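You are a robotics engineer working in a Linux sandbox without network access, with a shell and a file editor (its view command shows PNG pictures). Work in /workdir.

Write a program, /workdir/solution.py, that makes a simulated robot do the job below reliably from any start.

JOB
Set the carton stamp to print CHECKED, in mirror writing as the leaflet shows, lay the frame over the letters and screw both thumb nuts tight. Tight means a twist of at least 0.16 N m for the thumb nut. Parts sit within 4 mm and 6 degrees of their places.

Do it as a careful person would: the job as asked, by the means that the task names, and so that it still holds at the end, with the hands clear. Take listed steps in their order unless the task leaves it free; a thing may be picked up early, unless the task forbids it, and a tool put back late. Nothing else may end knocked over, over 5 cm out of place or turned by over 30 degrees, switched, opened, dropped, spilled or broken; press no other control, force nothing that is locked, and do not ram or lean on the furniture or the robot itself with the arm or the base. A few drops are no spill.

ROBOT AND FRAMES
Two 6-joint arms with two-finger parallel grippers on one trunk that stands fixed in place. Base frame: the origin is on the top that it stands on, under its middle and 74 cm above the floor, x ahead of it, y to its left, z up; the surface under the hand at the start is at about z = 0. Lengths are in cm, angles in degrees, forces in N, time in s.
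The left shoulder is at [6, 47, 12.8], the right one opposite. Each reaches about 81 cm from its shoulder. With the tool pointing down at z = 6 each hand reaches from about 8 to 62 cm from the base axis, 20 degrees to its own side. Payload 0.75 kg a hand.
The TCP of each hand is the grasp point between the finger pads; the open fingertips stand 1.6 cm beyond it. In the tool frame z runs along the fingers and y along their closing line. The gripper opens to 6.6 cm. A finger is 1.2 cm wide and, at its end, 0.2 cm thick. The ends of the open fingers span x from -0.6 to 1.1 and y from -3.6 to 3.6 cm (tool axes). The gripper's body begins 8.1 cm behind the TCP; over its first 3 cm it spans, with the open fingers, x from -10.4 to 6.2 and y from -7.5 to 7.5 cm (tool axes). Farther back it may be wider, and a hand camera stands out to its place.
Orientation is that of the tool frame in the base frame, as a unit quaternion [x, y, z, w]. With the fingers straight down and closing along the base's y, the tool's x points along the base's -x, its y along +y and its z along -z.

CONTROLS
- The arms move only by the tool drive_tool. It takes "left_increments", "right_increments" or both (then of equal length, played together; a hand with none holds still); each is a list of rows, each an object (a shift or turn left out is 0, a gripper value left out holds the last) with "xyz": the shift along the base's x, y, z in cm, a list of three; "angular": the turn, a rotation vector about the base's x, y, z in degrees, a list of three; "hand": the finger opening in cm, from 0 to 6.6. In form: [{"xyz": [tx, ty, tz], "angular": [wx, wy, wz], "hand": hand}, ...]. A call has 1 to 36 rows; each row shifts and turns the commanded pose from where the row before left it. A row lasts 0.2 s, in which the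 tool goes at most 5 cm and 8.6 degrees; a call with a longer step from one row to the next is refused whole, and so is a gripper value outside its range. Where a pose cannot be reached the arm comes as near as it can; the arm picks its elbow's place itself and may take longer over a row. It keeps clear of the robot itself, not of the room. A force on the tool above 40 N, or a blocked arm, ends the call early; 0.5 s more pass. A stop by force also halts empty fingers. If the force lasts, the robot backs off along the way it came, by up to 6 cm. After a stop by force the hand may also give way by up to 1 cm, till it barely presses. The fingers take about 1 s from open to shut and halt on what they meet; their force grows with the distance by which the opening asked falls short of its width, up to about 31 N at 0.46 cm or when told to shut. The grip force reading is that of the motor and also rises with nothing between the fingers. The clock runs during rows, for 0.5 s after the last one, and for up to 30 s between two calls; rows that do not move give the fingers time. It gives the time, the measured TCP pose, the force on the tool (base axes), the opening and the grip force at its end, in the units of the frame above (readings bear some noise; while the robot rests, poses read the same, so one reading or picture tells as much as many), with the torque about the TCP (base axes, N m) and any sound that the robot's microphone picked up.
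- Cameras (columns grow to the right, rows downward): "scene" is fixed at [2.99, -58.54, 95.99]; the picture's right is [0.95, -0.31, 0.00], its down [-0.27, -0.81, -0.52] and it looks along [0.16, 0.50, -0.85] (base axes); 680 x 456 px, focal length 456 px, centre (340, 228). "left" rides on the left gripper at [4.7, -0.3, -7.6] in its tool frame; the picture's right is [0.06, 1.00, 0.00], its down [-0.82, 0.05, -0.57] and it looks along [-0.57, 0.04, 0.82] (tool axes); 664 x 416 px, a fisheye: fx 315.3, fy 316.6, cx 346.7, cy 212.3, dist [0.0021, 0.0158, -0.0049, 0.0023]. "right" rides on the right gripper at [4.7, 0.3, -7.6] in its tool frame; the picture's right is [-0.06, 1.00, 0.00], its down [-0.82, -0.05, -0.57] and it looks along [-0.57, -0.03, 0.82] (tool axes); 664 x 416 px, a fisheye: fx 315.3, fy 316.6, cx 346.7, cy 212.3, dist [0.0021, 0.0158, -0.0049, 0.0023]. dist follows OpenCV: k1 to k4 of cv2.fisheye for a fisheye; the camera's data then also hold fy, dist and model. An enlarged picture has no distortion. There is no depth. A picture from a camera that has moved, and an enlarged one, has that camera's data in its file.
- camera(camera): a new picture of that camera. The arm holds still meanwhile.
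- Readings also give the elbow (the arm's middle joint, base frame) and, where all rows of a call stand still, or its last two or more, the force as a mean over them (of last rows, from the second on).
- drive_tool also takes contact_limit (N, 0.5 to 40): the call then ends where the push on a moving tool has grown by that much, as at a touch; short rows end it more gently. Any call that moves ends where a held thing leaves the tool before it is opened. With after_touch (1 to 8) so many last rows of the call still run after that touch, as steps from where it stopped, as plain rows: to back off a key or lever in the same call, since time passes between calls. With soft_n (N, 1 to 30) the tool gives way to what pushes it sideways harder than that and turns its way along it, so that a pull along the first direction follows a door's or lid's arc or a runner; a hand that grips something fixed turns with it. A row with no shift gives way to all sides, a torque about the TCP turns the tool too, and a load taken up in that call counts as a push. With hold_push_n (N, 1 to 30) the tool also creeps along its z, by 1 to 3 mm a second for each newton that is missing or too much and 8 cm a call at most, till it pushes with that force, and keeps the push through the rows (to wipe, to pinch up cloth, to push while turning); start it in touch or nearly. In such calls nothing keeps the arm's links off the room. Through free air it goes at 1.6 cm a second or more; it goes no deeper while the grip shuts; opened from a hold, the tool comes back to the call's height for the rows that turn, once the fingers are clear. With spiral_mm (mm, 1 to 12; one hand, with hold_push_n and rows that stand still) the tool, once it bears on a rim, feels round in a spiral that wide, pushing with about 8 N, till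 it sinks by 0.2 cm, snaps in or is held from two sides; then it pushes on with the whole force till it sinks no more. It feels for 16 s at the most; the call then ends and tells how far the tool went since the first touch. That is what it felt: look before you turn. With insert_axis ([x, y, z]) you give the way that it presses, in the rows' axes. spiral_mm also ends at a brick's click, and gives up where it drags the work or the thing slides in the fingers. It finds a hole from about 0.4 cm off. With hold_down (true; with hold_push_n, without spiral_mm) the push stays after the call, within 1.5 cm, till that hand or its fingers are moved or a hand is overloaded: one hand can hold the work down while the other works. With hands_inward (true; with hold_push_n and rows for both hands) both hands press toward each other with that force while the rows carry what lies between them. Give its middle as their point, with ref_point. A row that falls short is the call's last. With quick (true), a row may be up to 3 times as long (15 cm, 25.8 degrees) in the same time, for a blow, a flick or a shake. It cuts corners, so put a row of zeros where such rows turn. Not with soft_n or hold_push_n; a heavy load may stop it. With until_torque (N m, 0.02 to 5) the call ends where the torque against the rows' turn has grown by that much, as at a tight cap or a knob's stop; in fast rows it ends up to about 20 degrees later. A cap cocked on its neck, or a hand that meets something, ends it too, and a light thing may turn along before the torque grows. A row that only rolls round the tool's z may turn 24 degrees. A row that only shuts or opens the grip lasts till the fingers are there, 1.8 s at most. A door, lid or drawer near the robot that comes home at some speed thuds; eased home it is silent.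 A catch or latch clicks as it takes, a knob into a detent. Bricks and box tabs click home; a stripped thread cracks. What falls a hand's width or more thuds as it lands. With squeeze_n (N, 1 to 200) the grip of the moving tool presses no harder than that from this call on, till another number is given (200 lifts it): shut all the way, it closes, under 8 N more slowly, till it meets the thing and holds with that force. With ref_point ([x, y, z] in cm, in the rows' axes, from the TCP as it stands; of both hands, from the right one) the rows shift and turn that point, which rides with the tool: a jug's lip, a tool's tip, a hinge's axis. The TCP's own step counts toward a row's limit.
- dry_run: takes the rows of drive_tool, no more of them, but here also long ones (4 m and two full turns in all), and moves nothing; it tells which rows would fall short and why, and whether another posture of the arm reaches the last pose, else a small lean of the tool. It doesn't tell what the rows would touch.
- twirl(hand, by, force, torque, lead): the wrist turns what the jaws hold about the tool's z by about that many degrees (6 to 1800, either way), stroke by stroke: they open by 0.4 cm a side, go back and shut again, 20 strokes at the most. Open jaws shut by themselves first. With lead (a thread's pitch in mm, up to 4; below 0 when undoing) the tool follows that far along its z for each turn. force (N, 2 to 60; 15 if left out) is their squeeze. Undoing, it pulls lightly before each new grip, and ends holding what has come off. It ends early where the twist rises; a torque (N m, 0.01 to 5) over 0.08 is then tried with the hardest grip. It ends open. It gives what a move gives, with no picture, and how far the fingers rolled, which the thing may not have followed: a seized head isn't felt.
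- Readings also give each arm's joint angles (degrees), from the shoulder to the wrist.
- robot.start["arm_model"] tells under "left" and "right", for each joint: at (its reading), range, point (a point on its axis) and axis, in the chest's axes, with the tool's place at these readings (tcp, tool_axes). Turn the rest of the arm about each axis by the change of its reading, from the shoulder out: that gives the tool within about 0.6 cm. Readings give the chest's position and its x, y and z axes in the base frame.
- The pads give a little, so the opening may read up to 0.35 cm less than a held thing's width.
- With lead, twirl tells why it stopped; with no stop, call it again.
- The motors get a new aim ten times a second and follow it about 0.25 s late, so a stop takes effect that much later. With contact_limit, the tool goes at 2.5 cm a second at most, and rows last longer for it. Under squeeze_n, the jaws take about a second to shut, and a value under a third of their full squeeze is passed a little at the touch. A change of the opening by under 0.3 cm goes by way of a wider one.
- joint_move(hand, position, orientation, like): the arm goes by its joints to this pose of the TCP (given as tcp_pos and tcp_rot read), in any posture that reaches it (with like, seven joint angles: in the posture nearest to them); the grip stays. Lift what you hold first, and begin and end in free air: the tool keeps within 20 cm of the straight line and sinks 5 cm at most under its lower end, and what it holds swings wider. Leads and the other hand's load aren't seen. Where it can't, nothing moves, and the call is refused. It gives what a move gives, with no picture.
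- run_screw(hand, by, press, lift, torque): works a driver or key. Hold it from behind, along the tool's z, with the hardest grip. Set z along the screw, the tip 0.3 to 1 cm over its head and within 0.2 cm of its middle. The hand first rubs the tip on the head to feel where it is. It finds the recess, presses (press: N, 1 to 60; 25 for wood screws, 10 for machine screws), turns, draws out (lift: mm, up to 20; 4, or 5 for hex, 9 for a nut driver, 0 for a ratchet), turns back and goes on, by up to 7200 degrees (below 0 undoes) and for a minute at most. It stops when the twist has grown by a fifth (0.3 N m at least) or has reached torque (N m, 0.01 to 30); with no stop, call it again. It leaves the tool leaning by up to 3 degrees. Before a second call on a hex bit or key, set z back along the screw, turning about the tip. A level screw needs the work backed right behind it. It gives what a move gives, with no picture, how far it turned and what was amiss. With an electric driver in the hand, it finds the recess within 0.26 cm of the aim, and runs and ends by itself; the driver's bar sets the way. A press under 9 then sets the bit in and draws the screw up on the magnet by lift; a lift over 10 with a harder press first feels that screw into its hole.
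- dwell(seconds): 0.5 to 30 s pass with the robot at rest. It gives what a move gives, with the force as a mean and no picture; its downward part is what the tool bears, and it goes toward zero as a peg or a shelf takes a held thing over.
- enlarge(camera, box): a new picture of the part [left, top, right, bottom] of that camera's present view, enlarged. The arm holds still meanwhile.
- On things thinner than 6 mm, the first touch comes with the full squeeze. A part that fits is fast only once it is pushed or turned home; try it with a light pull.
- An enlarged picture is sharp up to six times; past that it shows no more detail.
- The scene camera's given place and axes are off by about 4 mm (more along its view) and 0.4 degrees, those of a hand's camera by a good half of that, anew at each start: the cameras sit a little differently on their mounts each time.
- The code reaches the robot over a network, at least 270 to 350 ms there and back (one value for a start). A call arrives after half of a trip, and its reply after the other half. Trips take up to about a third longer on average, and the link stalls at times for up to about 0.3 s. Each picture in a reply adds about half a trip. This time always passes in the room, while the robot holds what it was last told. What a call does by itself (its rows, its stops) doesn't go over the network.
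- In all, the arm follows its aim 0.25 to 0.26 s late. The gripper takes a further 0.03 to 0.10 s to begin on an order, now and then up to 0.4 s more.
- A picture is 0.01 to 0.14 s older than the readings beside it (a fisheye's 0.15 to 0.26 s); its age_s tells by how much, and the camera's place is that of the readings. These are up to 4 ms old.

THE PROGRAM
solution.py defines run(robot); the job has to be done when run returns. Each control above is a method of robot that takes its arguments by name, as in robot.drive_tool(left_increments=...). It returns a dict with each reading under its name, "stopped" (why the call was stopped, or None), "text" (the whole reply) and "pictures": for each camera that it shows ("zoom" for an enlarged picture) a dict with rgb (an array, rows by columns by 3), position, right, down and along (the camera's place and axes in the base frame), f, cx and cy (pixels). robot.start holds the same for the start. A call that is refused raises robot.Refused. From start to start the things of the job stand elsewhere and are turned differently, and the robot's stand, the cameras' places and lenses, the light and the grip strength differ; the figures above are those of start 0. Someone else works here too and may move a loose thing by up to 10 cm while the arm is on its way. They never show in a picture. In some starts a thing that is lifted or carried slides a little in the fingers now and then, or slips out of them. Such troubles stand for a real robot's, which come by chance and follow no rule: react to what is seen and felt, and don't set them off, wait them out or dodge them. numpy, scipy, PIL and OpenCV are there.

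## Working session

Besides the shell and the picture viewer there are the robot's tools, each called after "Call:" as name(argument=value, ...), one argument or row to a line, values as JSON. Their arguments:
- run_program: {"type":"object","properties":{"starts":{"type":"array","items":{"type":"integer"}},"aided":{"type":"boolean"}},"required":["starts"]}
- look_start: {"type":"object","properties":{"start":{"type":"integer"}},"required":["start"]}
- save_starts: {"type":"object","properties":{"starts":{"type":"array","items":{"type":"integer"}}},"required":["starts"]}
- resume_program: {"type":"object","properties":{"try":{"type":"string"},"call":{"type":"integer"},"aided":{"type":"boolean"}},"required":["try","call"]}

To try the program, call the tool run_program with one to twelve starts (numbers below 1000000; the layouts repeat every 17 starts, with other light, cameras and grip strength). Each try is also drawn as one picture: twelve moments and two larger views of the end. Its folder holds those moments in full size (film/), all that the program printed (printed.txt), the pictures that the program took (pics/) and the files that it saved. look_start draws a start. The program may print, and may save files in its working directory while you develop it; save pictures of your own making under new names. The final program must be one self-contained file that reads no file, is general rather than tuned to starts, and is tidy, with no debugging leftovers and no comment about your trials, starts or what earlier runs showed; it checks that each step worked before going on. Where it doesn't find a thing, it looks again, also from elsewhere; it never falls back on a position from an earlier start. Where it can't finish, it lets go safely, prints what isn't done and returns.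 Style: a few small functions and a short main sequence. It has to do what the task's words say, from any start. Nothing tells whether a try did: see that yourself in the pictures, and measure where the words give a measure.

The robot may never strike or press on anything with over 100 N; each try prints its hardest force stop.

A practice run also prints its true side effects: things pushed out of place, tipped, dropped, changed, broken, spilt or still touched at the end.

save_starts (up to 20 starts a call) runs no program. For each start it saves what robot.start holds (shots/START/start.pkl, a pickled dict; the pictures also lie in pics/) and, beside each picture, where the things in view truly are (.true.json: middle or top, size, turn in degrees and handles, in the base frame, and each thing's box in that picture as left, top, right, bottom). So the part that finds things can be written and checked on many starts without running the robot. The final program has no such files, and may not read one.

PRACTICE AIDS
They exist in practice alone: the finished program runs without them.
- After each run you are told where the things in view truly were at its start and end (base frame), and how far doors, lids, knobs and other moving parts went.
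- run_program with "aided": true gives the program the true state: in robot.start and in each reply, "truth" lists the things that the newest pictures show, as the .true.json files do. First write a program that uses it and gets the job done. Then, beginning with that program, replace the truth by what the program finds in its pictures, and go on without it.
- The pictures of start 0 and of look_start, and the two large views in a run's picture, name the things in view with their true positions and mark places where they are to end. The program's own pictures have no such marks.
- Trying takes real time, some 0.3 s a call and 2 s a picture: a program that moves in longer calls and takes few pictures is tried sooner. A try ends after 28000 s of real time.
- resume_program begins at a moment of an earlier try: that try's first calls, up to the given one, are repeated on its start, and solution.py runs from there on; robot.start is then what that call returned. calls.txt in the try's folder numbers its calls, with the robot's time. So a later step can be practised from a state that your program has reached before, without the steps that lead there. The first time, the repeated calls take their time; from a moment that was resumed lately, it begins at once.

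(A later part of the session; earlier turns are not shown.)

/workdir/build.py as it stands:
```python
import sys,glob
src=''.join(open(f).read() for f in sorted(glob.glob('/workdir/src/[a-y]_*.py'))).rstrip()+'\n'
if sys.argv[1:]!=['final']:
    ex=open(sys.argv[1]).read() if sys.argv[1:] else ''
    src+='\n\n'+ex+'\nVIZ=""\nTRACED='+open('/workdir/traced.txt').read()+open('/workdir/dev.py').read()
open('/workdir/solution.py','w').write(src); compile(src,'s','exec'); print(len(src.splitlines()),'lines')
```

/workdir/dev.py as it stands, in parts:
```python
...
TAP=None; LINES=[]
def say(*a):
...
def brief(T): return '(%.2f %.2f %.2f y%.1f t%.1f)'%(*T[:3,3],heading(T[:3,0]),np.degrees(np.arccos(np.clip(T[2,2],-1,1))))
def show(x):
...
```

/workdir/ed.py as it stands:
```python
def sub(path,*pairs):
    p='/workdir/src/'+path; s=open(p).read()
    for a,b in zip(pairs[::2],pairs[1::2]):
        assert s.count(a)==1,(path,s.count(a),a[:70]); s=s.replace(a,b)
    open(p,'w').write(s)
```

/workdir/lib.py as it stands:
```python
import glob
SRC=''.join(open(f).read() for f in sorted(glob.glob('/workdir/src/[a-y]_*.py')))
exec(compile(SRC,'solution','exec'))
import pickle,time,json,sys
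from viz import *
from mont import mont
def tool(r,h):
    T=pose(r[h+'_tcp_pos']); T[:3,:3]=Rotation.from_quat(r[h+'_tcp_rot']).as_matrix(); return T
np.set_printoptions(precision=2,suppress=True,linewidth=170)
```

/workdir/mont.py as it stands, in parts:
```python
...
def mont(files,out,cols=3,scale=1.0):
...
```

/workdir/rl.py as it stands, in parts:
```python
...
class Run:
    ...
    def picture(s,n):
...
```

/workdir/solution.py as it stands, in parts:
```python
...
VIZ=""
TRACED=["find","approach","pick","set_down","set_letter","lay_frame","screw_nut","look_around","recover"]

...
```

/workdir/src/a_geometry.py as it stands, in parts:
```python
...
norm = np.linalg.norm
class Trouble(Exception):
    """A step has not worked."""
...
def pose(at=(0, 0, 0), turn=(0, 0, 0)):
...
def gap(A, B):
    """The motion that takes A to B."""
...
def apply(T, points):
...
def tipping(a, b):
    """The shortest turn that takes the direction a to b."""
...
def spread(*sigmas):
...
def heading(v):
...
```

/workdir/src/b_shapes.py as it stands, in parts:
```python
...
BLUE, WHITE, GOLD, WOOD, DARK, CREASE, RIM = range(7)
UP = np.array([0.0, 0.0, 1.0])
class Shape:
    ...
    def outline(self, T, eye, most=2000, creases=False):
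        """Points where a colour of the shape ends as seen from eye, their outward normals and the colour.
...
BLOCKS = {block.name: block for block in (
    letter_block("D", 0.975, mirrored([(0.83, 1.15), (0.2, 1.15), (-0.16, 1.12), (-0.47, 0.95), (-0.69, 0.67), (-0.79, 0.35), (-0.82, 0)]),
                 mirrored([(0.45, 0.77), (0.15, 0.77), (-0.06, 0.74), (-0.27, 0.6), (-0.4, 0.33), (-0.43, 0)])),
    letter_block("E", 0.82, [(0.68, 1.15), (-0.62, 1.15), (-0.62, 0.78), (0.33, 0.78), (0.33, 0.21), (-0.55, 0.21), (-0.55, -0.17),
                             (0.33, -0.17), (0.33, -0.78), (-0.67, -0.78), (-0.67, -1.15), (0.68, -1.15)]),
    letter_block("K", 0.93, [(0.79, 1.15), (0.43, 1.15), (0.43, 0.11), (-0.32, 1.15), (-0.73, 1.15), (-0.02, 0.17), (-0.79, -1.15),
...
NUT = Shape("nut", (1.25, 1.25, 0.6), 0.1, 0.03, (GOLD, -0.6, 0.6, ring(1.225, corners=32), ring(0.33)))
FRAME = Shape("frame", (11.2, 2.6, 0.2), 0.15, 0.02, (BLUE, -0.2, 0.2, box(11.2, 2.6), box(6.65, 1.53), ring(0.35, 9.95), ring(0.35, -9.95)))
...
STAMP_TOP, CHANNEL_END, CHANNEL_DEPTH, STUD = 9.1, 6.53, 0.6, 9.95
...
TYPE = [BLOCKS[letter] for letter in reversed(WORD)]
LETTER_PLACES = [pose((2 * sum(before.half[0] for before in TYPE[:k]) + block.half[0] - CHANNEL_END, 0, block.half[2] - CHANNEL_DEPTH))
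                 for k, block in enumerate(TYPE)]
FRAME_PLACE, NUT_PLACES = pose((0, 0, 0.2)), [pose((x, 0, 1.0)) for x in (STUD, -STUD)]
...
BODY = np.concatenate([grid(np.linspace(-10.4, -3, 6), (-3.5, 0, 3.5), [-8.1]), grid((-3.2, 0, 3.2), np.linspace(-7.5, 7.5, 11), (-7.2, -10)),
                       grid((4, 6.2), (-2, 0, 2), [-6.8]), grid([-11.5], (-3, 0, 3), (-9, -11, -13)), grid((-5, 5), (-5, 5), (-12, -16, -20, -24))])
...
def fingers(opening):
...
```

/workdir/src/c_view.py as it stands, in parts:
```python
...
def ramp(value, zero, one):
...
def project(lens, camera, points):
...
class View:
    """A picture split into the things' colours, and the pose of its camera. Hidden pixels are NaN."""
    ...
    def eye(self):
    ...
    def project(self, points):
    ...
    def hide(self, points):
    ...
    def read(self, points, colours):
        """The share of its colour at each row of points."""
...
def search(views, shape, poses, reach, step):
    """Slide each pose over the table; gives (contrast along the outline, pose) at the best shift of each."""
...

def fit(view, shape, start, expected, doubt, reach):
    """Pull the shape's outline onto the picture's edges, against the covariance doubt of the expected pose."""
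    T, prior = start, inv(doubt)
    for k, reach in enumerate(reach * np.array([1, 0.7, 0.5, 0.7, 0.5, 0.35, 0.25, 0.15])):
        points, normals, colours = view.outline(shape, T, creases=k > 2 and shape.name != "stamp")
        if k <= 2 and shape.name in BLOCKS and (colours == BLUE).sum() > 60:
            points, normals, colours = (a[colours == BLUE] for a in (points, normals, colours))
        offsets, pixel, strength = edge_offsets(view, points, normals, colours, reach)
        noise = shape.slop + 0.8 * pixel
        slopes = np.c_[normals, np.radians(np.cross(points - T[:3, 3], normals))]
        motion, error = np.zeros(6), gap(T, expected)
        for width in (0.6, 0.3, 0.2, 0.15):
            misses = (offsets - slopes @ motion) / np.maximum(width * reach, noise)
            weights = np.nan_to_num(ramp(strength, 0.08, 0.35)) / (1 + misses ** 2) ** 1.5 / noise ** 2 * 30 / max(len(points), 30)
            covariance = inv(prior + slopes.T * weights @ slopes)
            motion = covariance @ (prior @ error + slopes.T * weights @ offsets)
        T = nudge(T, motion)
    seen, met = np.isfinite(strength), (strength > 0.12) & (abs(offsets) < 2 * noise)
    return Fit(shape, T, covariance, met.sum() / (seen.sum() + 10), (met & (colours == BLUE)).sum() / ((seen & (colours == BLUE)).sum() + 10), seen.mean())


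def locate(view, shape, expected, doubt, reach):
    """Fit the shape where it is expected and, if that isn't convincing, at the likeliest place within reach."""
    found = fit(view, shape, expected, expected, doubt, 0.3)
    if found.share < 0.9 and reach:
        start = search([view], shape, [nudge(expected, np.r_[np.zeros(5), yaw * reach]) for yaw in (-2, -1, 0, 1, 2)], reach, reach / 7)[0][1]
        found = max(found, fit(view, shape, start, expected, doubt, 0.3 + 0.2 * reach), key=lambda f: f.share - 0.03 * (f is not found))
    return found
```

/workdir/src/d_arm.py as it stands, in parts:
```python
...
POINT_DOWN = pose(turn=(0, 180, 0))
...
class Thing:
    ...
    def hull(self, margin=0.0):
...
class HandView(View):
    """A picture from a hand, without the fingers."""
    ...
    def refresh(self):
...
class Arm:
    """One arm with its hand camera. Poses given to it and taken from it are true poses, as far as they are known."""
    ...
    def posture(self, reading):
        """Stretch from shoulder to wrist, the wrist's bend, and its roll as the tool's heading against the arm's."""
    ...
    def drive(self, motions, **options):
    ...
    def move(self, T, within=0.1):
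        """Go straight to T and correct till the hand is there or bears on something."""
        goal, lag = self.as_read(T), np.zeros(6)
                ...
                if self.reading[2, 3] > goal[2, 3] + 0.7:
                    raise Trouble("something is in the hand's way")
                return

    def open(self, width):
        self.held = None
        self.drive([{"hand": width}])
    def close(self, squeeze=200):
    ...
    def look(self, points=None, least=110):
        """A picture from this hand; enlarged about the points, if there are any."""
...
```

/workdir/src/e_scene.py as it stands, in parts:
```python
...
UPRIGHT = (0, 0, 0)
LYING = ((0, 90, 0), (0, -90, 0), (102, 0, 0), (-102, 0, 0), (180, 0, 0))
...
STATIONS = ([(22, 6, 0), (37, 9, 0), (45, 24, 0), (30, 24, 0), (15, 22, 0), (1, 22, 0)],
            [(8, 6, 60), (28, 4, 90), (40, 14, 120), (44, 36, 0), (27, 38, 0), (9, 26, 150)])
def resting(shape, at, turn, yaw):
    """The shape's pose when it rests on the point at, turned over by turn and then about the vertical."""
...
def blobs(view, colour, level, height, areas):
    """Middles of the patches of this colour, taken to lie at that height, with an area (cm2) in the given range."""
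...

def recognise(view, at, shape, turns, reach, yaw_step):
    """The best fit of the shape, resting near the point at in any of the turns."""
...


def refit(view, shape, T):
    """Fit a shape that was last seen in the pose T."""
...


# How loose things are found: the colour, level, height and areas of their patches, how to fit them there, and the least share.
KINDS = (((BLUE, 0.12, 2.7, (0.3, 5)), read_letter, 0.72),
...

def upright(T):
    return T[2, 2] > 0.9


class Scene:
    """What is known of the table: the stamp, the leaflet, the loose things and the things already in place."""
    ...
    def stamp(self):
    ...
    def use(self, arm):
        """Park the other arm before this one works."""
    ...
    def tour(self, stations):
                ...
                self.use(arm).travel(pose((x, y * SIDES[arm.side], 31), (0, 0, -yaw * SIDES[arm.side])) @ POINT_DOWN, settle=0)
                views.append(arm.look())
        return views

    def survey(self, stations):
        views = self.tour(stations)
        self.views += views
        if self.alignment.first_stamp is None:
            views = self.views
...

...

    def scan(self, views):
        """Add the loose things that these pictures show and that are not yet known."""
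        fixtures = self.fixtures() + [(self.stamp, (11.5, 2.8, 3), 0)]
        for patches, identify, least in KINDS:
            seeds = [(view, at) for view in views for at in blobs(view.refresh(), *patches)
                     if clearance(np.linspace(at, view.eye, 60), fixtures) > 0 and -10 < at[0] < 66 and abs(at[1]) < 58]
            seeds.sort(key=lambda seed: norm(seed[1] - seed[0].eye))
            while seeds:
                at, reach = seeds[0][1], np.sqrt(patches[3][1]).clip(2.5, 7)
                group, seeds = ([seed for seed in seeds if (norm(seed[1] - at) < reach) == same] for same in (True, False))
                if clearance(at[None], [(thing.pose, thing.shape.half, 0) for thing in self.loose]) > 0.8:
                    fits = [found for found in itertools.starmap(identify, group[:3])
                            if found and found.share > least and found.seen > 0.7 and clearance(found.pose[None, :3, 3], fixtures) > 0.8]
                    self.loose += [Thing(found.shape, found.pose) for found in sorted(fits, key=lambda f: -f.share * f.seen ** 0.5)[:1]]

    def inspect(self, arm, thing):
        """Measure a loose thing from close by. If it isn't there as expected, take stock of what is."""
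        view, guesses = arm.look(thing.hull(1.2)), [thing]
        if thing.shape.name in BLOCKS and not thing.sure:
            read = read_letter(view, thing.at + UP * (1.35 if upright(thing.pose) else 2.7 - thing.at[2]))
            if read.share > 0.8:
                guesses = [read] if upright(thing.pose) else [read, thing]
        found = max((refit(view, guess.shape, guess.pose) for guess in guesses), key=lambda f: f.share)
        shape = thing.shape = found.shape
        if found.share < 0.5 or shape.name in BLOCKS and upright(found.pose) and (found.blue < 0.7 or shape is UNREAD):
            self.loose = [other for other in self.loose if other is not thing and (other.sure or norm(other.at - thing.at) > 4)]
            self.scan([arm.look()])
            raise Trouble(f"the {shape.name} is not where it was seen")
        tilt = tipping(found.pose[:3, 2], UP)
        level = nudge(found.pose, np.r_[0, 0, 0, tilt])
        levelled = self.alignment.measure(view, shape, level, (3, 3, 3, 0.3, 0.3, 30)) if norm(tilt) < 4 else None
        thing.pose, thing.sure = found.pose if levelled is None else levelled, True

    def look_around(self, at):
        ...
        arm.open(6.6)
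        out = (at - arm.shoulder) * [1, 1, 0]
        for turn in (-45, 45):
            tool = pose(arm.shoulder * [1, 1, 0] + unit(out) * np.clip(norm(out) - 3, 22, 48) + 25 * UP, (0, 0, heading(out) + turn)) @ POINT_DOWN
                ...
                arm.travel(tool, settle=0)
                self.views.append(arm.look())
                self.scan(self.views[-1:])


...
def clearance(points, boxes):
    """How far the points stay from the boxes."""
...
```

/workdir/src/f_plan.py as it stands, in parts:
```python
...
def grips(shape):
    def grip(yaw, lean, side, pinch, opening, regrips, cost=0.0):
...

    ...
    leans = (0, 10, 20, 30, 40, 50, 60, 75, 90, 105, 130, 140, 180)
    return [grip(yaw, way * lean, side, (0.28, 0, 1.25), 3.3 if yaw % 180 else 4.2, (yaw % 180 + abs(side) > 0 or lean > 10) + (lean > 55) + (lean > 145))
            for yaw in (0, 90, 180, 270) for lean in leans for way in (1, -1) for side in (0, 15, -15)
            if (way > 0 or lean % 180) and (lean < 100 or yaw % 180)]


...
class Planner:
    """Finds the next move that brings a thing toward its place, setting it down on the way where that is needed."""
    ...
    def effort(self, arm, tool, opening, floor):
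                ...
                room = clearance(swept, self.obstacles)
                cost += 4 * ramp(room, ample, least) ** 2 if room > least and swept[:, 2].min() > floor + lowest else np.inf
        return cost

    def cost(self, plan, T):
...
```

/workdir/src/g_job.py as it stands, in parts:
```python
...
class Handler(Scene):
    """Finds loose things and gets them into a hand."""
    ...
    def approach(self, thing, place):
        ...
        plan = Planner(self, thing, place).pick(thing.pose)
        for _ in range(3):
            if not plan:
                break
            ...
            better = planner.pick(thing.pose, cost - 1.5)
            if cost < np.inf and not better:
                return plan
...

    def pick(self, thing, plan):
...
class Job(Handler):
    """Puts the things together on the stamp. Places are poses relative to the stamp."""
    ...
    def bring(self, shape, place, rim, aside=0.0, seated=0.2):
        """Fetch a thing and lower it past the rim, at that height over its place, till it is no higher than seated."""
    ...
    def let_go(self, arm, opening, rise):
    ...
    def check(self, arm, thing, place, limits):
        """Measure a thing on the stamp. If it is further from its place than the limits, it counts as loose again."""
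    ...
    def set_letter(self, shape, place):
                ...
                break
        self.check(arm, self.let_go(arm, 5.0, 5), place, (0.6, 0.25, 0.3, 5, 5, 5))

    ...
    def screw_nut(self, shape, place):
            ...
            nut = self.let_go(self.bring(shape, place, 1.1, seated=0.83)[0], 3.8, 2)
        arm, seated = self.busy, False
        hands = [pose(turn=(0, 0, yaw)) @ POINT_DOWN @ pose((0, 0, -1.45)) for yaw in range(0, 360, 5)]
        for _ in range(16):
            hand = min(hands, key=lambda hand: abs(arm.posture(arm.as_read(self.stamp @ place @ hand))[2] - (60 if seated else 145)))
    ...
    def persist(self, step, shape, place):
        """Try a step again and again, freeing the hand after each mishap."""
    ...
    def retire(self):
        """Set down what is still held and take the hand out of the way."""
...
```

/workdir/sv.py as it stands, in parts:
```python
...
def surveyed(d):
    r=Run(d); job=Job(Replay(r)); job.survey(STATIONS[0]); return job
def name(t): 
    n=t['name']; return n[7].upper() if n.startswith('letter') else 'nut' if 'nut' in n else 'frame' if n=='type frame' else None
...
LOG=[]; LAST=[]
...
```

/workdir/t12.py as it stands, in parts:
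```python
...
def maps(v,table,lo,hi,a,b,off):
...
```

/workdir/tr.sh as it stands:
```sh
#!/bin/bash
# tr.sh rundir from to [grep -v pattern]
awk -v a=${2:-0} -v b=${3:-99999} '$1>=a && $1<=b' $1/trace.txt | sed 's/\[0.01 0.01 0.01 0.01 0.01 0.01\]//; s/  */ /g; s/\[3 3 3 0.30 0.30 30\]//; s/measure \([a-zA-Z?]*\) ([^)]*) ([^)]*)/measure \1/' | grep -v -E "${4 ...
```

View /workdir/v/a.png

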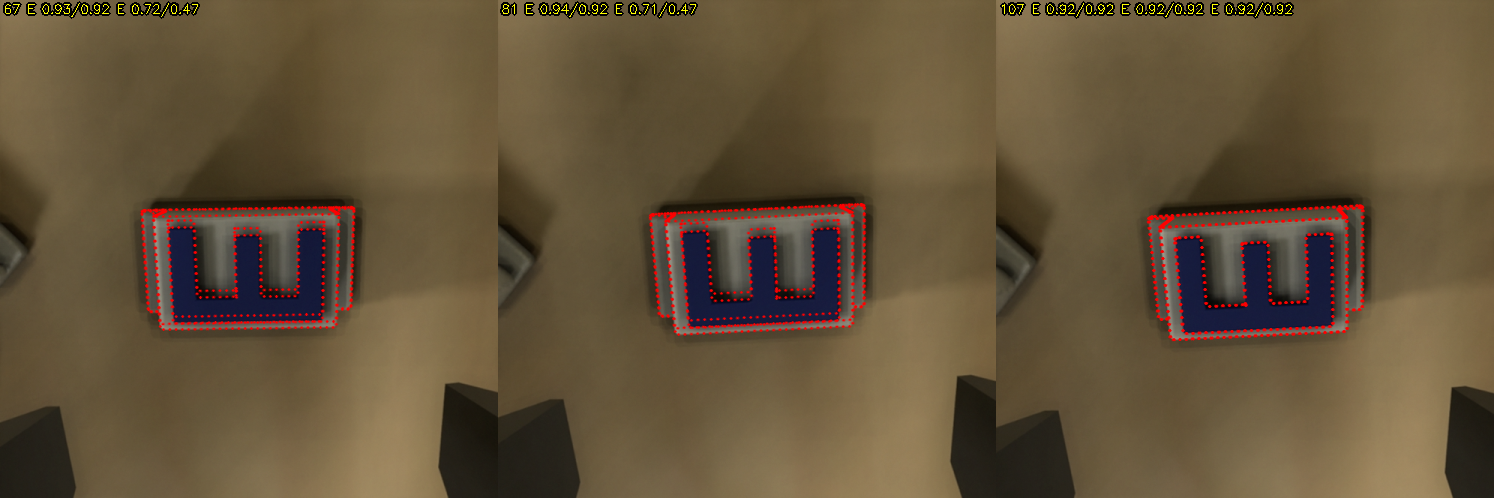

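```bash
cd /workdir && cat > t19.py <<'F'
from rl import *
import lib,glob
src=open('src/c_view.py').read()
body=src[src.index('def fit('):src.index('def locate(')]
def variant(*pairs):
    s=body
    for a,b in zip(pairs[::2],pairs[1::2]):
        assert a in s,a; s=s.replace(a,b)
    g=dict(vars(lib)); exec(s,g); return g['fit']
V={'old':variant(),
 'blue3':variant("/ noise ** 2 * 30","* np.where(colours == CREASE, 0.33, 1) / noise ** 2 * 30"),
 'short':variant("[1, 0.7, 0.5, 0.7, 0.5, 0.35, 0.25, 0.15]","[1, 0.7, 0.5, 0.4, 0.35, 0.3, 0.25, 0.15]"),
 'both':variant("/ noise ** 2 * 30","* np.where(colours == CREASE, 0.33, 1) / noise ** 2 * 30","[1, 0.7, 0.5, 0.7, 0.5, 0.35, 0.25, 0.15]","[1, 0.7, 0.5, 0.4, 0.35, 0.3, 0.25, 0.15]"),
}
R=[];I=[]
for d in sys.argv[1:]:
    r=Run(d); last=None
    for f in r.fits:
        if f[1] not in 'DEKCH' or r.log[f[0]-1][0]!='enlarge': continue
        if f[12] is not None:
            v=View(r.picture(f[0]),f[2],f[11]); v.maps[:,np.unpackbits(f[12])[:v.maps[0].size].reshape(v.maps[0].shape)>0]=np.nan; last=f[0]
        if last!=f[0]: continue
        v.camera=f[2]
        o=[g(v,BLOCKS[f[1]],*f[7:11]) for g in V.values()]
        R.append([[x.share,x.blue] for x in o]); I.append((d[-7:],f[0],f[1]))
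R=np.array(R); print(len(R),list(V))
for q in (1,5,10,25,50): print(q,np.percentile(R[...,0],q,axis=0),np.percentile(R[...,1],q,axis=0))
for i,x in zip(I,R):
    if np.ptp(x[:,0])>0.12: print(i,x[:,0],x[:,1])
F
time (python3 t19.py runs/014_start{19,23,26} > o1.txt & python3 t19.py runs/014_start{17,21,29} > o2.txt; wait); cat o1.txt o2.txt
```

```text
388 ['old', 'blue3', 'short', 'both']
1 [0.54 0.54 0.54 0.54] [0.47 0.71 0.61 0.75]
5 [0.68 0.66 0.68 0.66] [0.8  0.85 0.82 0.86]
10 [0.72 0.71 0.72 0.71] [0.86 0.87 0.86 0.87]
25 [0.77 0.77 0.77 0.77] [0.89 0.89 0.89 0.89]
50 [0.84 0.85 0.85 0.84] [0.91 0.91 0.91 0.91]
('start23', 67, 'E') [0.72 0.93 0.93 0.93] [0.47 0.92 0.92 0.92]
('start23', 81, 'E') [0.71 0.94 0.94 0.94] [0.47 0.92 0.92 0.92]
('start23', 94, 'E') [0.78 0.93 0.93 0.93] [0.47 0.92 0.92 0.92]
('start23', 145, 'K') [0.1  0.18 0.05 0.05] [0. 0. 0. 0.]
('start26', 208, 'C') [0.73 0.68 0.81 0.82] [0.88 0.9  0.9  0.9 ]
('start26', 294, 'H') [0.78 0.67 0.8  0.68] [0.91 0.91 0.91 0.91]
('start26', 297, 'H') [0.75 0.7  0.88 0.84] [0.91 0.92 0.91 0.91]
364 ['old', 'blue3', 'short', 'both']
1 [0.62 0.61 0.62 0.6 ] [0.65 0.76 0.66 0.77]
5 [0.68 0.67 0.69 0.65] [0.83 0.87 0.86 0.86]
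10 [0.72 0.72 0.74 0.71] [0.88 0.88 0.88 0.88]
25 [0.8  0.79 0.8  0.79] [0.9 0.9 0.9 0.9]
50 [0.85 0.85 0.85 0.85] [0.91 0.91 0.91 0.91]
('start17', 179, 'K') [0.69 0.69 0.8  0.83] [0.9  0.9  0.89 0.9 ]
('start17', 259, 'E') [0.89 0.78 0.89 0.56] [0.9  0.9  0.9  0.84]
('start21', 78, 'E') [0.88 0.86 0.84 0.65] [0.89 0.9  0.89 0.9 ]
('start21', 141, 'C') [0.8  0.78 0.8  0.66] [0.9  0.9  0.89 0.9 ]
('start21', 145, 'C') [0.86 0.86 0.86 0.71] [0.9 0.9 0.9 0.9]
real	1m1.903s
user	1m55.587s
sys	0m3.259s
```

```bash
cd /workdir && ./tr.sh runs/014_start31 135 200 "recognise|measure stamp|measure_held" 190 | head -50
```

```text
 135 234.2 check right E(-3.80 0.03 0.70 y0.2 t0.8) (-3.76 0.00 0.75 y0.0 t0.0) [0.60 0.25 0.30 5 5 5] = None #135 sh0.92 miss [ 0. -0.01 0.02 -0.65 0.5 0.2 ]
 135 234.2 < set_letter = None 
 135 234.2 > set_letter K (-2.01 0.00 0.75 y0.0 t0.0)
 135 234.2 > find K (-2.01 0.00 0.75 y0.0 t0.0)
 135 234.2 < find = K(39.11 -6.64 1.26 y30.4 t0.2) 
 135 234.2 > approach K(39.11 -6.64 1.26 y30.4 t0.2) (-2.01 0.00 0.75 y0.0 t0.0)
 139 245.8 move right (40.67 -9.28 8.92 y120.3 t160.2) 0.80 = None n1 miss [ 0.11 -0.21 -0.4 -0.47 0.41 0.04] F [-0.4, 0.1, 0.1]
 140 245.8 read_letter [39.11 -6.64 2.61] = K(39.76 -6.87 1.59 y33.1 t1.6) sh0.93 bl0.92 seen1.00 #140
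 140 245.8 measure K (39.77 -6.87 1.60 y33.1 t0.0)  = (39.70 -6.86 1.61 y33.1 t0.1) #140 sh0.94 e [-0.03 0.16 -0.08 -1.55 -1.84 -3.06]
 140 245.8 inspect right K(39.11 -6.64 1.26 y30.4 t0.2) = None #140
 145 256.7 move right (39.93 -6.71 9.86 y-146.9 t179.9) 0.80 = None n2 miss [ 0.05 -0.01 0.39 0.45 0.03 -0.02] F [2.6, 2.0, -1.2]
 146 256.7 measure K (39.44 -7.06 1.38 y33.4 t0.0)  = (39.42 -7.05 1.38 y33.3 t0.0) #146 sh0.81 e [-0.02 0.14 -0.06 -1.44 -1.9 -3.08]
 146 256.7 inspect right K(39.70 -6.86 1.61 y33.1 t0.1) = None #146
 150 266.2 move right (40.82 -9.19 9.23 y-56.6 t160.0) 0.80 = None n1 miss [ 0.03 0.2 -0.44 -0.44 -0.04 -0.33] F [2.5, 2.2, -0.2]
 151 266.2 measure K (39.71 -6.73 1.56 y33.3 t0.0)  = (39.63 -6.76 1.52 y33.8 t0.1) #151 sh0.92 e [-0.01 0.15 -0.07 -2.01 -2.12 -3.05]
 151 266.2 inspect right K(39.42 -7.05 1.38 y33.3 t0.0) = None #151
 151 266.2 ! approach the K is out of reach
 151 266.2 ! set_letter the K is out of reach
 151 266.2 > recover (-2.01 0.00 0.75 y0.0 t0.0)
 153 269.4 > look_around [40.84 -9.38 0. ]
 159 280.5 < look_around = None 
 159 280.5 < recover = None 
 159 280.5 > set_letter K (-2.01 0.00 0.75 y0.0 t0.0)
 159 280.5 > find K (-2.01 0.00 0.75 y0.0 t0.0)
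 159 280.5 < find = K(39.63 -6.76 1.52 y33.8 t0.1) 
 159 280.5 > approach K(39.63 -6.76 1.52 y33.8 t0.1) (-2.01 0.00 0.75 y0.0 t0.0)
 162 286.9 move right (39.86 -6.62 9.77 y-146.2 t179.9) 0.80 = None n1 miss [ 0.05 -0.35 -0.3 0.02 0.45 0.06] F [0.2, -0.4, 1.0]
 163 286.9 measure K (39.38 -7.05 1.35 y33.3 t0.0)  = (39.36 -7.04 1.35 y33.2 t0.0) #163 sh0.84 e [-0.03 0.16 -0.07 -1.52 -1.74 -3.21]
 163 286.9 inspect right K(39.63 -6.76 1.52 y33.8 t0.1) = None #163
 167 296.2 move right (40.76 -9.18 9.20 y-56.8 t160.0) 0.80 = None n1 miss [ 0.27 0.2 -0.56 -0.41 -0.34 -0.03] F [3.1, 1.4, 1.1]
 168 296.2 measure K (39.69 -6.71 1.60 y33.2 t0.0)  = (39.63 -6.74 1.57 y33.7 t0.1) #168 sh0.91 e [-0.01 0.17 -0.07 -2.11 -1.95 -3.11]
 168 296.2 inspect right K(39.36 -7.04 1.35 y33.2 t0.0) = None #168
 173 305.9 move right (39.86 -6.59 9.82 y-146.3 t179.9) 0.80 = None n2 miss [-0. -0.05 0.14 0.15 0.12 0.19] F [3.5, 4.8, 0.8]
 174 305.9 measure K (39.35 -7.04 1.37 y33.2 t0.0)  = (39.34 -7.04 1.37 y33.2 t0.0) #174 sh0.85 e [-0.04 0.17 -0.07 -1.6 -1.67 -3.23]
 174 305.9 inspect right K(39.63 -6.74 1.57 y33.7 t0.1) = None #174
 174 305.9 ! approach the K is out of reach
 174 305.9 ! set_letter the K is out of reach
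 174 305.9 > recover (-2.01 0.00 0.75 y0.0 t0.0)
 176 309.7 > look_around [39.85 -6.55 0. ]
 182 318.2 < look_around = None 
 182 318.2 < recover = None 
 182 318.2 > set_letter K (-2.01 0.00 0.75 y0.0 t0.0)
 182 318.2 > find K (-2.01 0.00 0.75 y0.0 t0.0)
 182 318.2 < find = K(39.34 -7.04 1.37 y33.2 t0.0) 
 182 318.2 > approach K(39.34 -7.04 1.37 y33.2 t0.0) (-2.01 0.00 0.75 y0.0 t0.0)
 185 325.4 move right (40.74 -9.18 9.22 y-56.8 t160.0) 0.80 = None n1 miss [ 0.13 0.15 -0.31 -0.27 -0.09 0.1 ] F [0.0, -0.5, 0.4]
 186 325.4 measure K (39.65 -6.76 1.56 y33.2 t0.0)  = (39.60 -6.78 1.54 y33.7 t0.1) #186 sh0.91 e [-0.02 0.18 -0.07 -2.23 -1.86 -3.13]
 186 325.4 inspect right K(39.34 -7.04 1.37 y33.2 t0.0) = None #186
 191 335.3 move right (39.83 -6.64 9.79 y-146.3 t179.9) 0.80 = None n2 miss [-0.04 -0. 0.5 -0.16 -0.38 0.3 ] F [3.1, 3.7, 0.0]
 192 335.3 measure K (39.37 -7.05 1.37 y33.2 t0.0)  = (39.36 -7.05 1.37 y33.2 t0.0) #192 sh0.83 e [-0.05 0.18 -0.07 -1.66 -1.6 -3.24]
```

```bash
cd /workdir && grep -m1 survey runs/014_start31/trace.txt | cut -c1-900; cat > t20.py <<'F'
from sv import *
job=surveyed('runs/014_start31')
job.placed=[Thing(b,P) for b,P in zip(TYPE[:2],LETTER_PLACES)]
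th=[t for t in job.loose if t.shape.name=='K'][0]
print(job.stamp[:3,3])
for at in ((39.11,-6.64,1.26),(39.7,-6.86,1.61),(39.42,-7.05,1.38),(39.63,-6.76,1.52)):
    th.pose=pose(at,(0,0,33.3)); p=Planner(job,th,LETTER_PLACES[2]); out=[]
    for o in p.options:
        c=p.cost(o,th.pose)
        if c<np.inf:
            tool=th.pose@o.grip.hand
            rooms=[clearance(apply(tool,np.concatenate([P-b*UP for b in (0,2,4,7)])),p.obstacles) for P in (np.concatenate(fingers(o.grip.opening)),BODY)]
            out.append((round(c,1),o.arm.side,round(heading(tool[:3,0])),tipping(-UP,tool[:3,2]).round(),np.round(rooms,2)))
    print(at)
    for o in sorted(out,key=lambda o:o[0])[:6]: print('  ',o)
F
python3 t20.py
```

```text
  27   31.1   survey  [[22 6 0] [37 9 0] [45 24 0] [30 24 0] [15 22 0] [1 22 0]] = True C(36.66 6.87 1.18 y-117.7 t0.6) A(35.72 16.47 1.49 y-95.3 t0.6) E(19.28 -0.36 1.05 y-82.2 t2.8) K(39.11 -6.64 1.26 y30.4 t0.2) H(33.25 24.04 1.52 y101.2 t0.9) D(55.24 22.54 1.13 y-153.8 t1.0) E(15.45 34.54 1.16 y147.9 t1.4) C(51.49 10.11 1.24 y-47.1 t1.5) nut(12.02 -19.09 0.48 y-0.2 t0.3) nut(19.59 -39.64 0.46 y0.4 t0.6) frame(35.07 -37.45 1.23 y117.1 t0.7) stamp(29.98 -10.04 9.10 y-90.3 t0.0) leaflet(54.95 -23.30 13.25 y-85.0 t63.0)
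[ 29.98 -10.04   9.1 ]
(39.11, -6.64, 1.26)
   (np.float64(7.9), 'right', -57, array([17., 11., -0.]), array([0.88, 1.23]))
   (np.float64(8.5), 'right', 123, array([17., 11., -0.]), array([1.35, 1.02]))
   (np.float64(8.7), 'right', 123, array([ 8.,  5., -0.]), array([0.78, 0.99]))
   (np.float64(9.0), 'right', -57, array([25., 16., -0.]), array([1.58, 0.94]))
(39.7, -6.86, 1.61)
   (np.float64(4.0), 'right', -147, array([ 0., -0.,  0.]), array([1.13, 0.82]))
   (np.float64(7.0), 'right', -57, array([17., 11., -0.]), array([1.57, 1.56]))
   (np.float64(7.3), 'right', -57, array([ 8.,  5., -0.]), array([0.81, 1.44]))
   (np.float64(7.3), 'right', 123, array([ 8.,  5., -0.]), array([1.39, 1.34]))
   (np.float64(9.0), 'right', 123, array([-0., -0.,  0.]), array([0.72, 0.96]))
   (np.float64(12.0), 'left', 33, array([-29.,  16.,   0.]), array([1.68, 1.07]))
(39.42, -7.05, 1.38)
   (np.float64(7.3), 'right', -57, array([17., 11., -0.]), array([1.21, 1.42]))
   (np.float64(8.0), 'right', 123, array([ 8.,  5., -0.]), array([1.1 , 1.11]))
   (np.float64(9.1), 'right', 123, array([17., 11., -0.]), array([1.67, 0.83]))
   (np.float64(9.8), 'right', -57, array([ 8.,  5., -0.]), array([0.46, 1.21]))
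   (np.float64(12.7), 'left', -147, array([-29.,  16.,   0.]), array([1.82, 0.84]))
(39.63, -6.76, 1.52)
   (np.float64(3.9), 'right', -147, array([ 0., -0.,  0.]), array([1.01, 0.83]))
   (np.float64(6.9), 'right', -57, array([17., 11., -0.]), array([1.46, 1.57]))
   (np.float64(7.6), 'right', 123, array([ 8.,  5., -0.]), array([1.31, 1.25]))
   (np.float64(7.9), 'right', -57, array([ 8.,  5., -0.]), array([0.71, 1.35]))
   (np.float64(9.6), 'right', 123, array([-0., -0.,  0.]), array([0.65, 0.87]))
   (np.float64(12.2), 'left', 33, array([-29.,  16.,   0.]), array([1.58, 0.97]))
```

```bash
cd /workdir && grep -H " move " runs/01[24]*/trace.txt | grep miss | python3 -c "
import sys,re,numpy as np
n=0;N=[]
for l in sys.stdin:
    m=re.search(r'\) ([\d.]+) = None n(\d+) miss \[(.*?)\]',l)
    if not m: continue
    w=float(m[1]); v=np.array(m[3].split(),float); n+=1; N.append(int(m[2]))
    if np.hypot(*v[:2])>w+0.25 or abs(v[2])>w+0.45 or np.linalg.norm(v[3:])>2+3*w: print(re.sub(' +',' ',l.strip())[5:190])
print(n,np.bincount(N))
"
```

```text
014_start21/trace.txt: 531 964.1 move right (20.42 10.76 12.71 y40.0 t180.0) 0.30 = None n7 miss [-0.32 1.41 -0.14 -0.16 -0.29 0.68] F [2.0, 4.3, 6.1]
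014_start21/trace.txt: 538 970.8 move right (20.39 10.75 12.10 y40.0 t180.0) 0.10 = None n6 miss [-0.08 1.28 -0.85 -0.28 -0.27 -0.12] F [0.1, -3.2, 5.8]
014_start21/trace.txt: 547 992.1 move right (20.39 10.75 12.60 y40.0 t180.0) 0.30 = None n6 miss [-0.46 1.53 -0.3 -0.13 -0.36 0.14] F [0.3, -5.4, 4.1]
811 [  1 336 173 154  42  35  69   1]
```

```bash
cd /workdir && cat > slips.py <<'F'
from rl import *
import glob,os
for d in sorted(sum((glob.glob(a) for a in sys.argv[1:]),[])):
    if not os.path.exists(d+'/log.pkl'): continue
    start,log=pickle.load(open(d+'/log.pkl','rb'))[:2]; t0=None; n=0; out=[]; held=0
    for k,(name,kw,q) in enumerate(log):
        if name!='drive_tool': continue
        side='left' if 'left_increments' in kw else 'right'; rows=kw[side+'_increments']; w=q[side+'_grip_width']
        if any(r.get('hand')==0 for r in rows) and w>1 and q[side+'_tcp_pos'][2]<6: t0=q['time_s']; p0=np.array(q[side+'_tcp_pos']); w0=w; n+=1; continue
        if t0 and any('hand' in r for r in rows): held+=q['time_s']-t0; t0=None
        if t0 and (w<1 or 'left the tool' in (q['stopped'] or '')):
            out.append('pick%d w%.1f dt%.0f from%s at%s'%(n,w0,q['time_s']-t0,p0.round(),np.round(q[side+'_tcp_pos']))); t0=None
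    print(d[5:],'picks',n,'held %.0fs'%held,*out)
F
python3 slips.py 'runs/00[78]*' 'runs/01[0-4]*'
```

```text
Traceback (most recent call last):
  File "/workdir/slips.py", line 6, in <module>
    for k,(name,kw,q) in enumerate(log):
          ^^^^^^^^^^^
ValueError: too many values to unpack (expected 3)
```

```bash
cd /workdir && sed -i 's/for k,(name,kw,q) in enumerate(log):/for k,(name,kw,q,*_) in enumerate(log):/' slips.py && python3 slips.py 'runs/00[78]*' 'runs/01[0-4]*'
```

```text
007_start10 picks 0 held 0s
007_start12 picks 0 held 0s
007_start6 picks 0 held 0s
008_start0 picks 0 held 0s
008_start11 picks 0 held 0s
008_start12 picks 0 held 0s
008_start13 picks 0 held 0s
008_start16 picks 0 held 0s
008_start3 picks 0 held 0s
008_start4 picks 0 held 0s
008_start5 picks 0 held 0s
008_start8 picks 0 held 0s
010_start10 picks 0 held 0s
010_start6 picks 0 held 0s
011_start10 picks 2 held 240s
011_start2 picks 4 held 395s
011_start6 picks 12 held 398s
012_start10 picks 18 held 480s
012_start14 picks 4 held 110s
012_start16 picks 13 held 422s
012_start2 picks 1 held 30s
012_start6 picks 18 held 413s pick15 w2.4 dt3 from[14. -6.  2.] at[14. -6.  5.]
012_start9 picks 14 held 414s
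014_start17 picks 15 held 413s
014_start19 picks 15 held 487s
014_start21 picks 12 held 323s
014_start23 picks 16 held 361s pick6 w3.5 dt14 from[40. -7.  3.] at[ 14. -10.   4.] pick14 w2.4 dt3 from[ 21. -20.   2.] at[ 21. -20.   5.]
014_start26 picks 14 held 418s
014_start29 picks 14 held 305s pick7 w2.7 dt9 from[50. 30.  2.] at[14. -6. 19.] pick14 w5.1 dt10 from[ 39. -36.   3.] at[ 31. -12.  18.]
014_start31 picks 3 held 89s
```

```bash
cd /workdir && python3 - <<'F'
from ed import sub
sub('c_view.py',"[1, 0.7, 0.5, 0.7, 0.5, 0.35, 0.25, 0.15]","[1, 0.7, 0.5, 0.4, 0.35, 0.3, 0.25, 0.15]")
sub('d_arm.py',"""                    raise Trouble("something is in the hand's way")
                return
""","""                    raise Trouble("something is in the hand's way")
                return
        if norm(gap(self.reading, goal)[:2]) > within + 0.6:
            raise Trouble(f"the {self.side} hand does not get to its goal")
""")
sub('f_plan.py',"cost += 4 * ramp(room, ample, least) ** 2 if","cost += 8 * ramp(room, ample, least) ** 4 if",
"""    return [grip(yaw, way * lean, side, (0.28, 0, 1.25), 3.3 if yaw % 180 else 4.2, (yaw % 180 + abs(side) > 0 or lean > 10) + (lean > 55) + (lean > 145))
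            for yaw""","""    wide = [grip(yaw, lean, 0, (0.28, 0, 1.25), 5.2, 0, 1) for yaw in (0, 180) for lean in (0, 10, -10)]
    return wide + [grip(yaw, way * lean, side, (0.28, 0, 1.25), 3.3 if yaw % 180 else 4.2, (yaw % 180 + abs(side) > 0 or lean > 10) + (lean > 55) + (lean > 145))
            for yaw""")
s=open('src/e_scene.py').read()
a=s.index('def recognise('); b=s.index('def refit(')
s=s[:a]+'''def recognise(view, at, shape, rests, reach, yaws):
    """The best fit of the shape on the line of sight through at. It may rest in any of these ways (height beneath it, turn)."""
    fits = []
    for floor, turn in rests:
        height = resting(shape, floor * UP, turn, 0)[2, 3]
        middle = view.eye + (at - view.eye) * (height - view.eye[2]) / (at[2] - view.eye[2])
        score, T = search([view], shape, [pose(middle, (0, 0, yaw)) @ pose(turn=turn) for yaw in yaws], reach, reach / 5)[0]
        if score > 0.2:
            fits.append(fit(view, shape, T, T, spread(1, 1, 0.5, *[3 if turn == UPRIGHT or shape is UNREAD else 10] * 2, 10), 0.45 * reach))
            if fits[-1].share > 0.85:
                break
    return max(fits, key=lambda found: found.share, default=None)


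'''+s[b:]
a=s.index('# How loose things are found'); b=s.index('def upright(')
s=s[:a]+'''def spot_frame(view, at):
    rests = [(1, UPRIGHT), (STAMP_TOP + 2, UPRIGHT)] + [(0, (0, way * slope, 0)) for slope in (25, 40, 55, 70) for way in (1, -1)]
    return recognise(view, at, FRAME, rests + [(0, (70, 0, 0)), (0, (-70, 0, 0))], 2.5, range(0, 180, 5))


def spot_nut(view, at):
    return recognise(view, at, NUT, [(at[2] - 0.8, UPRIGHT)], 0.8, [0])


def spot_lying_block(view, at):
    return recognise(view, at, UNREAD, [(at[2] - 1.8, turn) for turn in LYING], 0.9, range(0, 360, 15))


# How things are found: the colour of their patches, its least share, their height and areas, how to fit them there, and the least share of that fit.
Kind = collections.namedtuple("Kind", "colour level height areas identify least")
FRAME_KIND = Kind(BLUE, 0.5, 1.8, (25, 260), spot_frame, 0.65)
SMALL_KINDS = (Kind(BLUE, 0.12, 2.7, (0.3, 5), read_letter, 0.72), Kind(GOLD, 0.4, 0.8, (2, 14), spot_nut, 0.6),
               Kind(WHITE, 0.6, 1.8, (2.5, 25), spot_lying_block, 0.6))


'''+s[b:]
a=s.index('    def scan('); b=s.index('    def inspect(')
s=s[:a]+'''    def scan(self, views):
        """Add the loose things that these pictures show and that are not yet known."""
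        views, fixtures = [view.refresh() for view in views], self.fixtures()
        top = [(self.stamp, (12, 3.4, 3), 0)]

        def in_sight(view, at, boxes):
            return clearance(np.linspace(at, view.eye, 60), boxes) > 0 and -10 < at[0] < 66 and abs(at[1]) < 58

        if not any(thing.shape is FRAME for thing in self.loose + self.placed):
            self.collect(views, FRAME_KIND, 0, lambda view, at: in_sight(view, at, fixtures[-5:]))
        for view, thing in itertools.product(views, self.placed):
            if thing.shape is not FRAME:
                view.hide(apply(self.stamp, thing.hull()))
        for kind in SMALL_KINDS:
            self.collect(views, kind, 0, lambda view, at: in_sight(view, at, fixtures + top))
            self.collect(views, kind, STAMP_TOP - 0.2, lambda view, at: clearance(at[None], top) == 0)

    def collect(self, views, kind, floor, plausible):
        """Try to fit things of this kind, resting at the height floor, to the plausible patches."""
        seeds = [(view, at) for view in views for at in blobs(view, kind.colour, kind.level, floor + kind.height, kind.areas) if plausible(view, at)]
        seeds.sort(key=lambda seed: norm(seed[1] - seed[0].eye))
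        while seeds:
            at, reach = seeds[0][1], np.sqrt(kind.areas[1]).clip(2.5, 16)
            group, seeds = ([seed for seed in seeds if (norm(seed[1] - at) < reach) == same] for same in (True, False))
            if clearance(at[None], [(thing.pose, thing.shape.half, 0) for thing in self.loose]) > 0.8 or kind is FRAME_KIND:
                fits = [found for found in itertools.starmap(kind.identify, group[:3]) if found and found.share > kind.least and found.seen > 0.7
                        and (floor or found.shape is FRAME or clearance(found.pose[None, :3, 3], self.fixtures()) > 0.8)]
                self.loose += [Thing(found.shape, found.pose) for found in sorted(fits, key=lambda f: -f.share * f.seen ** 0.5)[:1]]
                if fits and kind is FRAME_KIND:
                    return

'''+s[b:]
open('src/e_scene.py','w').write(s)
sub('e_scene.py',"        self.views += views\n","        self.views = (self.views + views)[-24:]\n",
"""                self.views.append(arm.look())
                self.scan(self.views[-1:])
""","""                views.append(arm.look())
        self.scan(views)
""","        out = (at - arm.shoulder) * [1, 1, 0]\n","        out, views = (at - arm.shoulder) * [1, 1, 0], []\n")
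sub('g_job.py',"""        for _ in range(3):
            if not plan:""","""        for attempt in range(4):
            if not plan:""",
"            if cost < np.inf and not better:","            if cost < np.inf and (attempt or not better):",
"(0.6, 0.25, 0.3, 5, 5, 5)","(0.6, 0.25, 0.27, 7.5, 7.5, 5)",
"""        arm, seated = self.busy, False
        hands = [pose(turn=(0, 0, yaw)) @ POINT_DOWN @ pose((0, 0, -1.45)) for yaw in range(0, 360, 5)]
""","""        hands, seated = [pose(turn=(0, 0, yaw)) @ POINT_DOWN @ pose((0, 0, -1.45)) for yaw in range(0, 360, 5)], False
        arm = self.use(min(self.arms, key=lambda arm: arm.posture(self.stamp @ place @ hands[0])[0].clip(54) - 0.5 * (arm is self.busy)))
""")
F
sed -n '/def fixtures/,/def obstacles/p' src/e_scene.py; python3 truth.py | grep -o "stamp([^)]*)" | sort | uniq -c
```

```text
    def fixtures(self):
        """Boxes (pose, half sizes, rounding) of what stands fast: the stamp in its stand, the leaflet and the robot's own feet."""
        foot = raised(self.stamp, -STAMP_TOP)
        boxes = [(foot, half, 0) for half in ((12.1, 3.6, 8.3), (11.5, 2.8, STAMP_TOP), (12.5, 4.3, 0.4), (14.8, 1.2, 0.8))]
        boxes += [(self.stamp @ pose(T[:3, 3] / [1, 1, 2]), (0, 0, 0.7), 0.3) for T in NUT_PLACES]
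        boxes += [(self.leaflet @ pose((0, 0, -2)), (21.3, 15, 2.3), 0), (pose(), (0, 0, 1.5), 4.6), (pose((0, 0, 4), (0, -25, 0)), (0, 0, 60), 2.6)]
        return boxes + [(pose(arm.shoulder * [1, 1, 0]), (0, 0, 12), 8) for arm in self.arms]

    def obstacles(self, but=None):
      3 stamp(20,-10,-90)
      1 stamp(20,0,-90)
      2 stamp(25,-10,-90)
      3 stamp(25,-15,-90)
      6 stamp(30,-10,-90)
      1 stamp(30,-15,-90)
```

```bash
cd /workdir && cat > t21.py <<'F'
from sv import *
d='runs/014_start29'; t=time.process_time()
job=surveyed(d); r=job.robot.r; print(time.process_time()-t,[(t.shape.name,t.at.round()) for t in job.loose])
job.placed=[Thing(b,P) for b,P in zip(TYPE,LETTER_PLACES)]
job.loose=[t for t in job.loose if t.shape.name in ('A','nut')]
ns=[n+1 for n,e in enumerate(r.log) if e[0]=='camera' and 469<n<482]; print(ns)
arm=job.arms[0]; arm.opening=6.6
views=[HandView(arm,r.picture(n)) for n in ns[:2]]
LOG.clear(); t=time.process_time(); job.scan(views); print(time.process_time()-t,[(t.shape.name,t.at.round(1),heading(t.pose[:3,0]).round(),t.pose[2,:3]) for t in job.loose])
th=job.loose[-1]; p=Planner(job,th,FRAME_PLACE).pick(th.pose); print(p and (p.total,p.arm.side))
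ims=[]
for v in views:
    im=v.lens['rgb'].copy()
    for u in v.project(th.shape.outline(th.pose,v.eye)[0]): cv2.circle(im,(int(u[0]),int(u[1])),0,(255,0,0))
    ims.append(im)
mont(ims,'/workdir/v/a.png',2)
F
sed -i 's/^lib.KINDS=.*/lib.SMALL_KINDS=[k._replace(identify=logged(k.identify)) for k in lib.SMALL_KINDS]; lib.FRAME_KIND=lib.FRAME_KIND._replace(identify=logged(lib.FRAME_KIND.identify))/' sv.py; python3 t21.py
```

```text
34.195242255 [('frame', array([ 39., -35.,   1.])), ('A', array([36., 11.,  2.])), ('D', array([44., -8.,  1.])), ('E', array([14., 25.,  1.])), ('C', array([50., 29.,  1.])), ('H', array([ 9., 12.,  1.])), ('E', array([21., 36.,  1.])), ('K', array([53., 16.,  1.])), ('C', array([49., -3.,  1.])), ('nut', array([ 31., -30.,   1.])), ('nut', array([ 50., -38.,   1.]))]
[474, 476, 479, 481]
2.7889330160000014 [('A', array([36.4, 11.4,  1.7]), np.float64(-92.0), array([ 0.01, -0.01,  1.  ])), ('nut', array([ 30.8, -29.9,   0.8]), np.float64(1.0), array([ 0.02, -0.03,  1.  ])), ('nut', array([ 50.1, -37.9,   0.6]), np.float64(0.0), array([ 0.02, -0.03,  1.  ])), ('frame', array([ 30.8, -13.1,  11.1]), np.float64(72.0), array([0.  , 0.07, 1.  ]))]
(np.float64(4.392306968611853), 'right')
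```

```bash
cd /workdir && cat > drop.py <<'F'
def experiment(robot):
    seed=int(abs(robot.start['right_contact_force'][0])*1000+robot.start['pictures']['right']['rgb'].sum()%9973)
    rng=np.random.default_rng(seed); job=Job(robot); state=dict(at=None,left=0,name=None)
    letters=int(os.getcwd().split('start')[-1].split('/')[0])%2==0 if 'start' in os.getcwd() else seed%2==0
    say('letters',letters,os.getcwd())
    pick=Handler.pick; drive=Arm.drive; look=Scene.look_around
    def pick2(s,thing,plan):
        pick(s,thing,plan)
        state['at']=rng.uniform(0.5,11) if state['left']>0 and rng.random()<(0.55 if letters else 0.9) else None
    def drive2(arm,motions,**o):
        if arm.held and state['at'] is not None and not isinstance(motions[0],dict):
            if state['at']<0.2*len(motions)+0.6:
                k=min(int(state['at']/0.2),len(motions)-1); state['at']=None; state['left']-=1; state['name']=arm.held.shape.name
                rows=[m if isinstance(m,dict) else {"xyz":m[:3].tolist(),"angular":m[3:].tolist()} for m in motions[:k+3]]
                rows[k]=dict(rows[k],hand=min(arm.opening+0.8,6.6)); held=arm.held; arm.held=None
                drive(arm,rows); drive(arm,[{},{}]); arm.close(); say('INJECT',held.shape.name,brief(arm.tool))
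                if arm.opening>1: arm.held=held; return
                raise Trouble('injected slip')
            state['at']-=0.2*len(motions)+0.9
        return drive(arm,motions,**o)
    def look2(s,at):
        n=len(TAP.log); before=list(s.loose); look(s,at); T={}
        for e in TAP.log[n:]:
            tr=e[2].get('truth') or []
            for t in (tr['things'] if isinstance(tr,dict) else tr):
                nm=t['name']; nm=nm[7].upper() if nm.startswith('letter') else 'nut' if 'nut' in nm else 'frame' if nm=='type frame' else None
                if nm==state['name']: T[nm+str(t.get('centre'))]='%s%s y%s t%s'%(nm,t.get('centre'),t.get('yaw'),t.get('tilt'))
        say('DROPPED',*T.values(),'| FOUND',*[show(t) for t in s.loose if t not in before])
    Handler.pick=pick2; Job.pick=pick2; Arm.drive=drive2; Scene.look_around=look2; Job.look_around=look2
    steps=[(job.set_letter,b,p) for b,p in zip(TYPE,LETTER_PLACES)]*letters+[(job.lay_frame,FRAME,FRAME_PLACE)]+[(job.screw_nut,NUT,p) for p in NUT_PLACES]
    job.survey(STATIONS[0])
    for step,shape,place in steps:
        state['left']=2 if letters else 3
        if shape is NUT: step=lambda shape,place: job.check(job.busy if job.bring(shape,place,1.1,seated=0.83) else job.busy,job.let_go(job.busy,3.8,3),place,(0.3,0.3,0.9,8,8,180))
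        ok=job.persist(step,shape,place); print(shape.name,ok,end='; ')
        if not ok and shape is not NUT: break
    job.retire()
F
python3 - <<'F'
s=open('/workdir/drop.py').read()
s=s.replace("""        if shape is NUT: step=lambda shape,place: job.check(job.busy if job.bring(shape,place,1.1,seated=0.83) else job.busy,job.let_go(job.busy,3.8,3),place,(0.3,0.3,0.9,8,8,180))
""","""        if shape is NUT: step=nut
""").replace("    job.survey(STATIONS[0])\n","""    def nut(shape,place):
        arm=job.bring(shape,place,1.1,seated=0.83)[0]; job.check(arm,job.let_go(arm,3.8,3),place,(0.3,0.3,0.9,8,8,180))
    job.survey(STATIONS[0])
""")
open('/workdir/drop.py','w').write(s)
s=open('/workdir/src/g_job.py').read()
F
python3 - <<'F'
import json,glob
print(json.load(open(glob.glob('/workdir/shots/8/pics/*.true.json')[0]))['things'][0])
F
sed -i 's/"set_down","set_letter"/"set_down","set_letter"/; s/"look_around",//; s/"pick",//' traced.txt; cat traced.txt
# quiet prints in harness runs
cat >> drop.py <<'F'
_print=print
def print(*a,**k):
    if not str(a[0]).startswith('At the'): _print(*a,**k)
F
python3 build.py drop.py
```

```text
{'name': 'letter d block', 'centre': [40.1, 6.8, 1.3], 'size': [2.0, 3.6, 2.7], 'yaw': -37.0, 'tilt': 0, 'foot_top_z': [0.0, 2.7], 'box': [287, 128, 304, 142]}
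["find","approach","set_down","set_letter","lay_frame","screw_nut","recover"]
1357 lines
```

```bash
cd /workdir && (nohup sh -c 'while true; do echo $(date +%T) $(free -m | sed -n 2p) $(uptime | sed "s/.*load//"); sleep 60; done' > mem.txt 2>&1 &)
```

```text
(no output)
```

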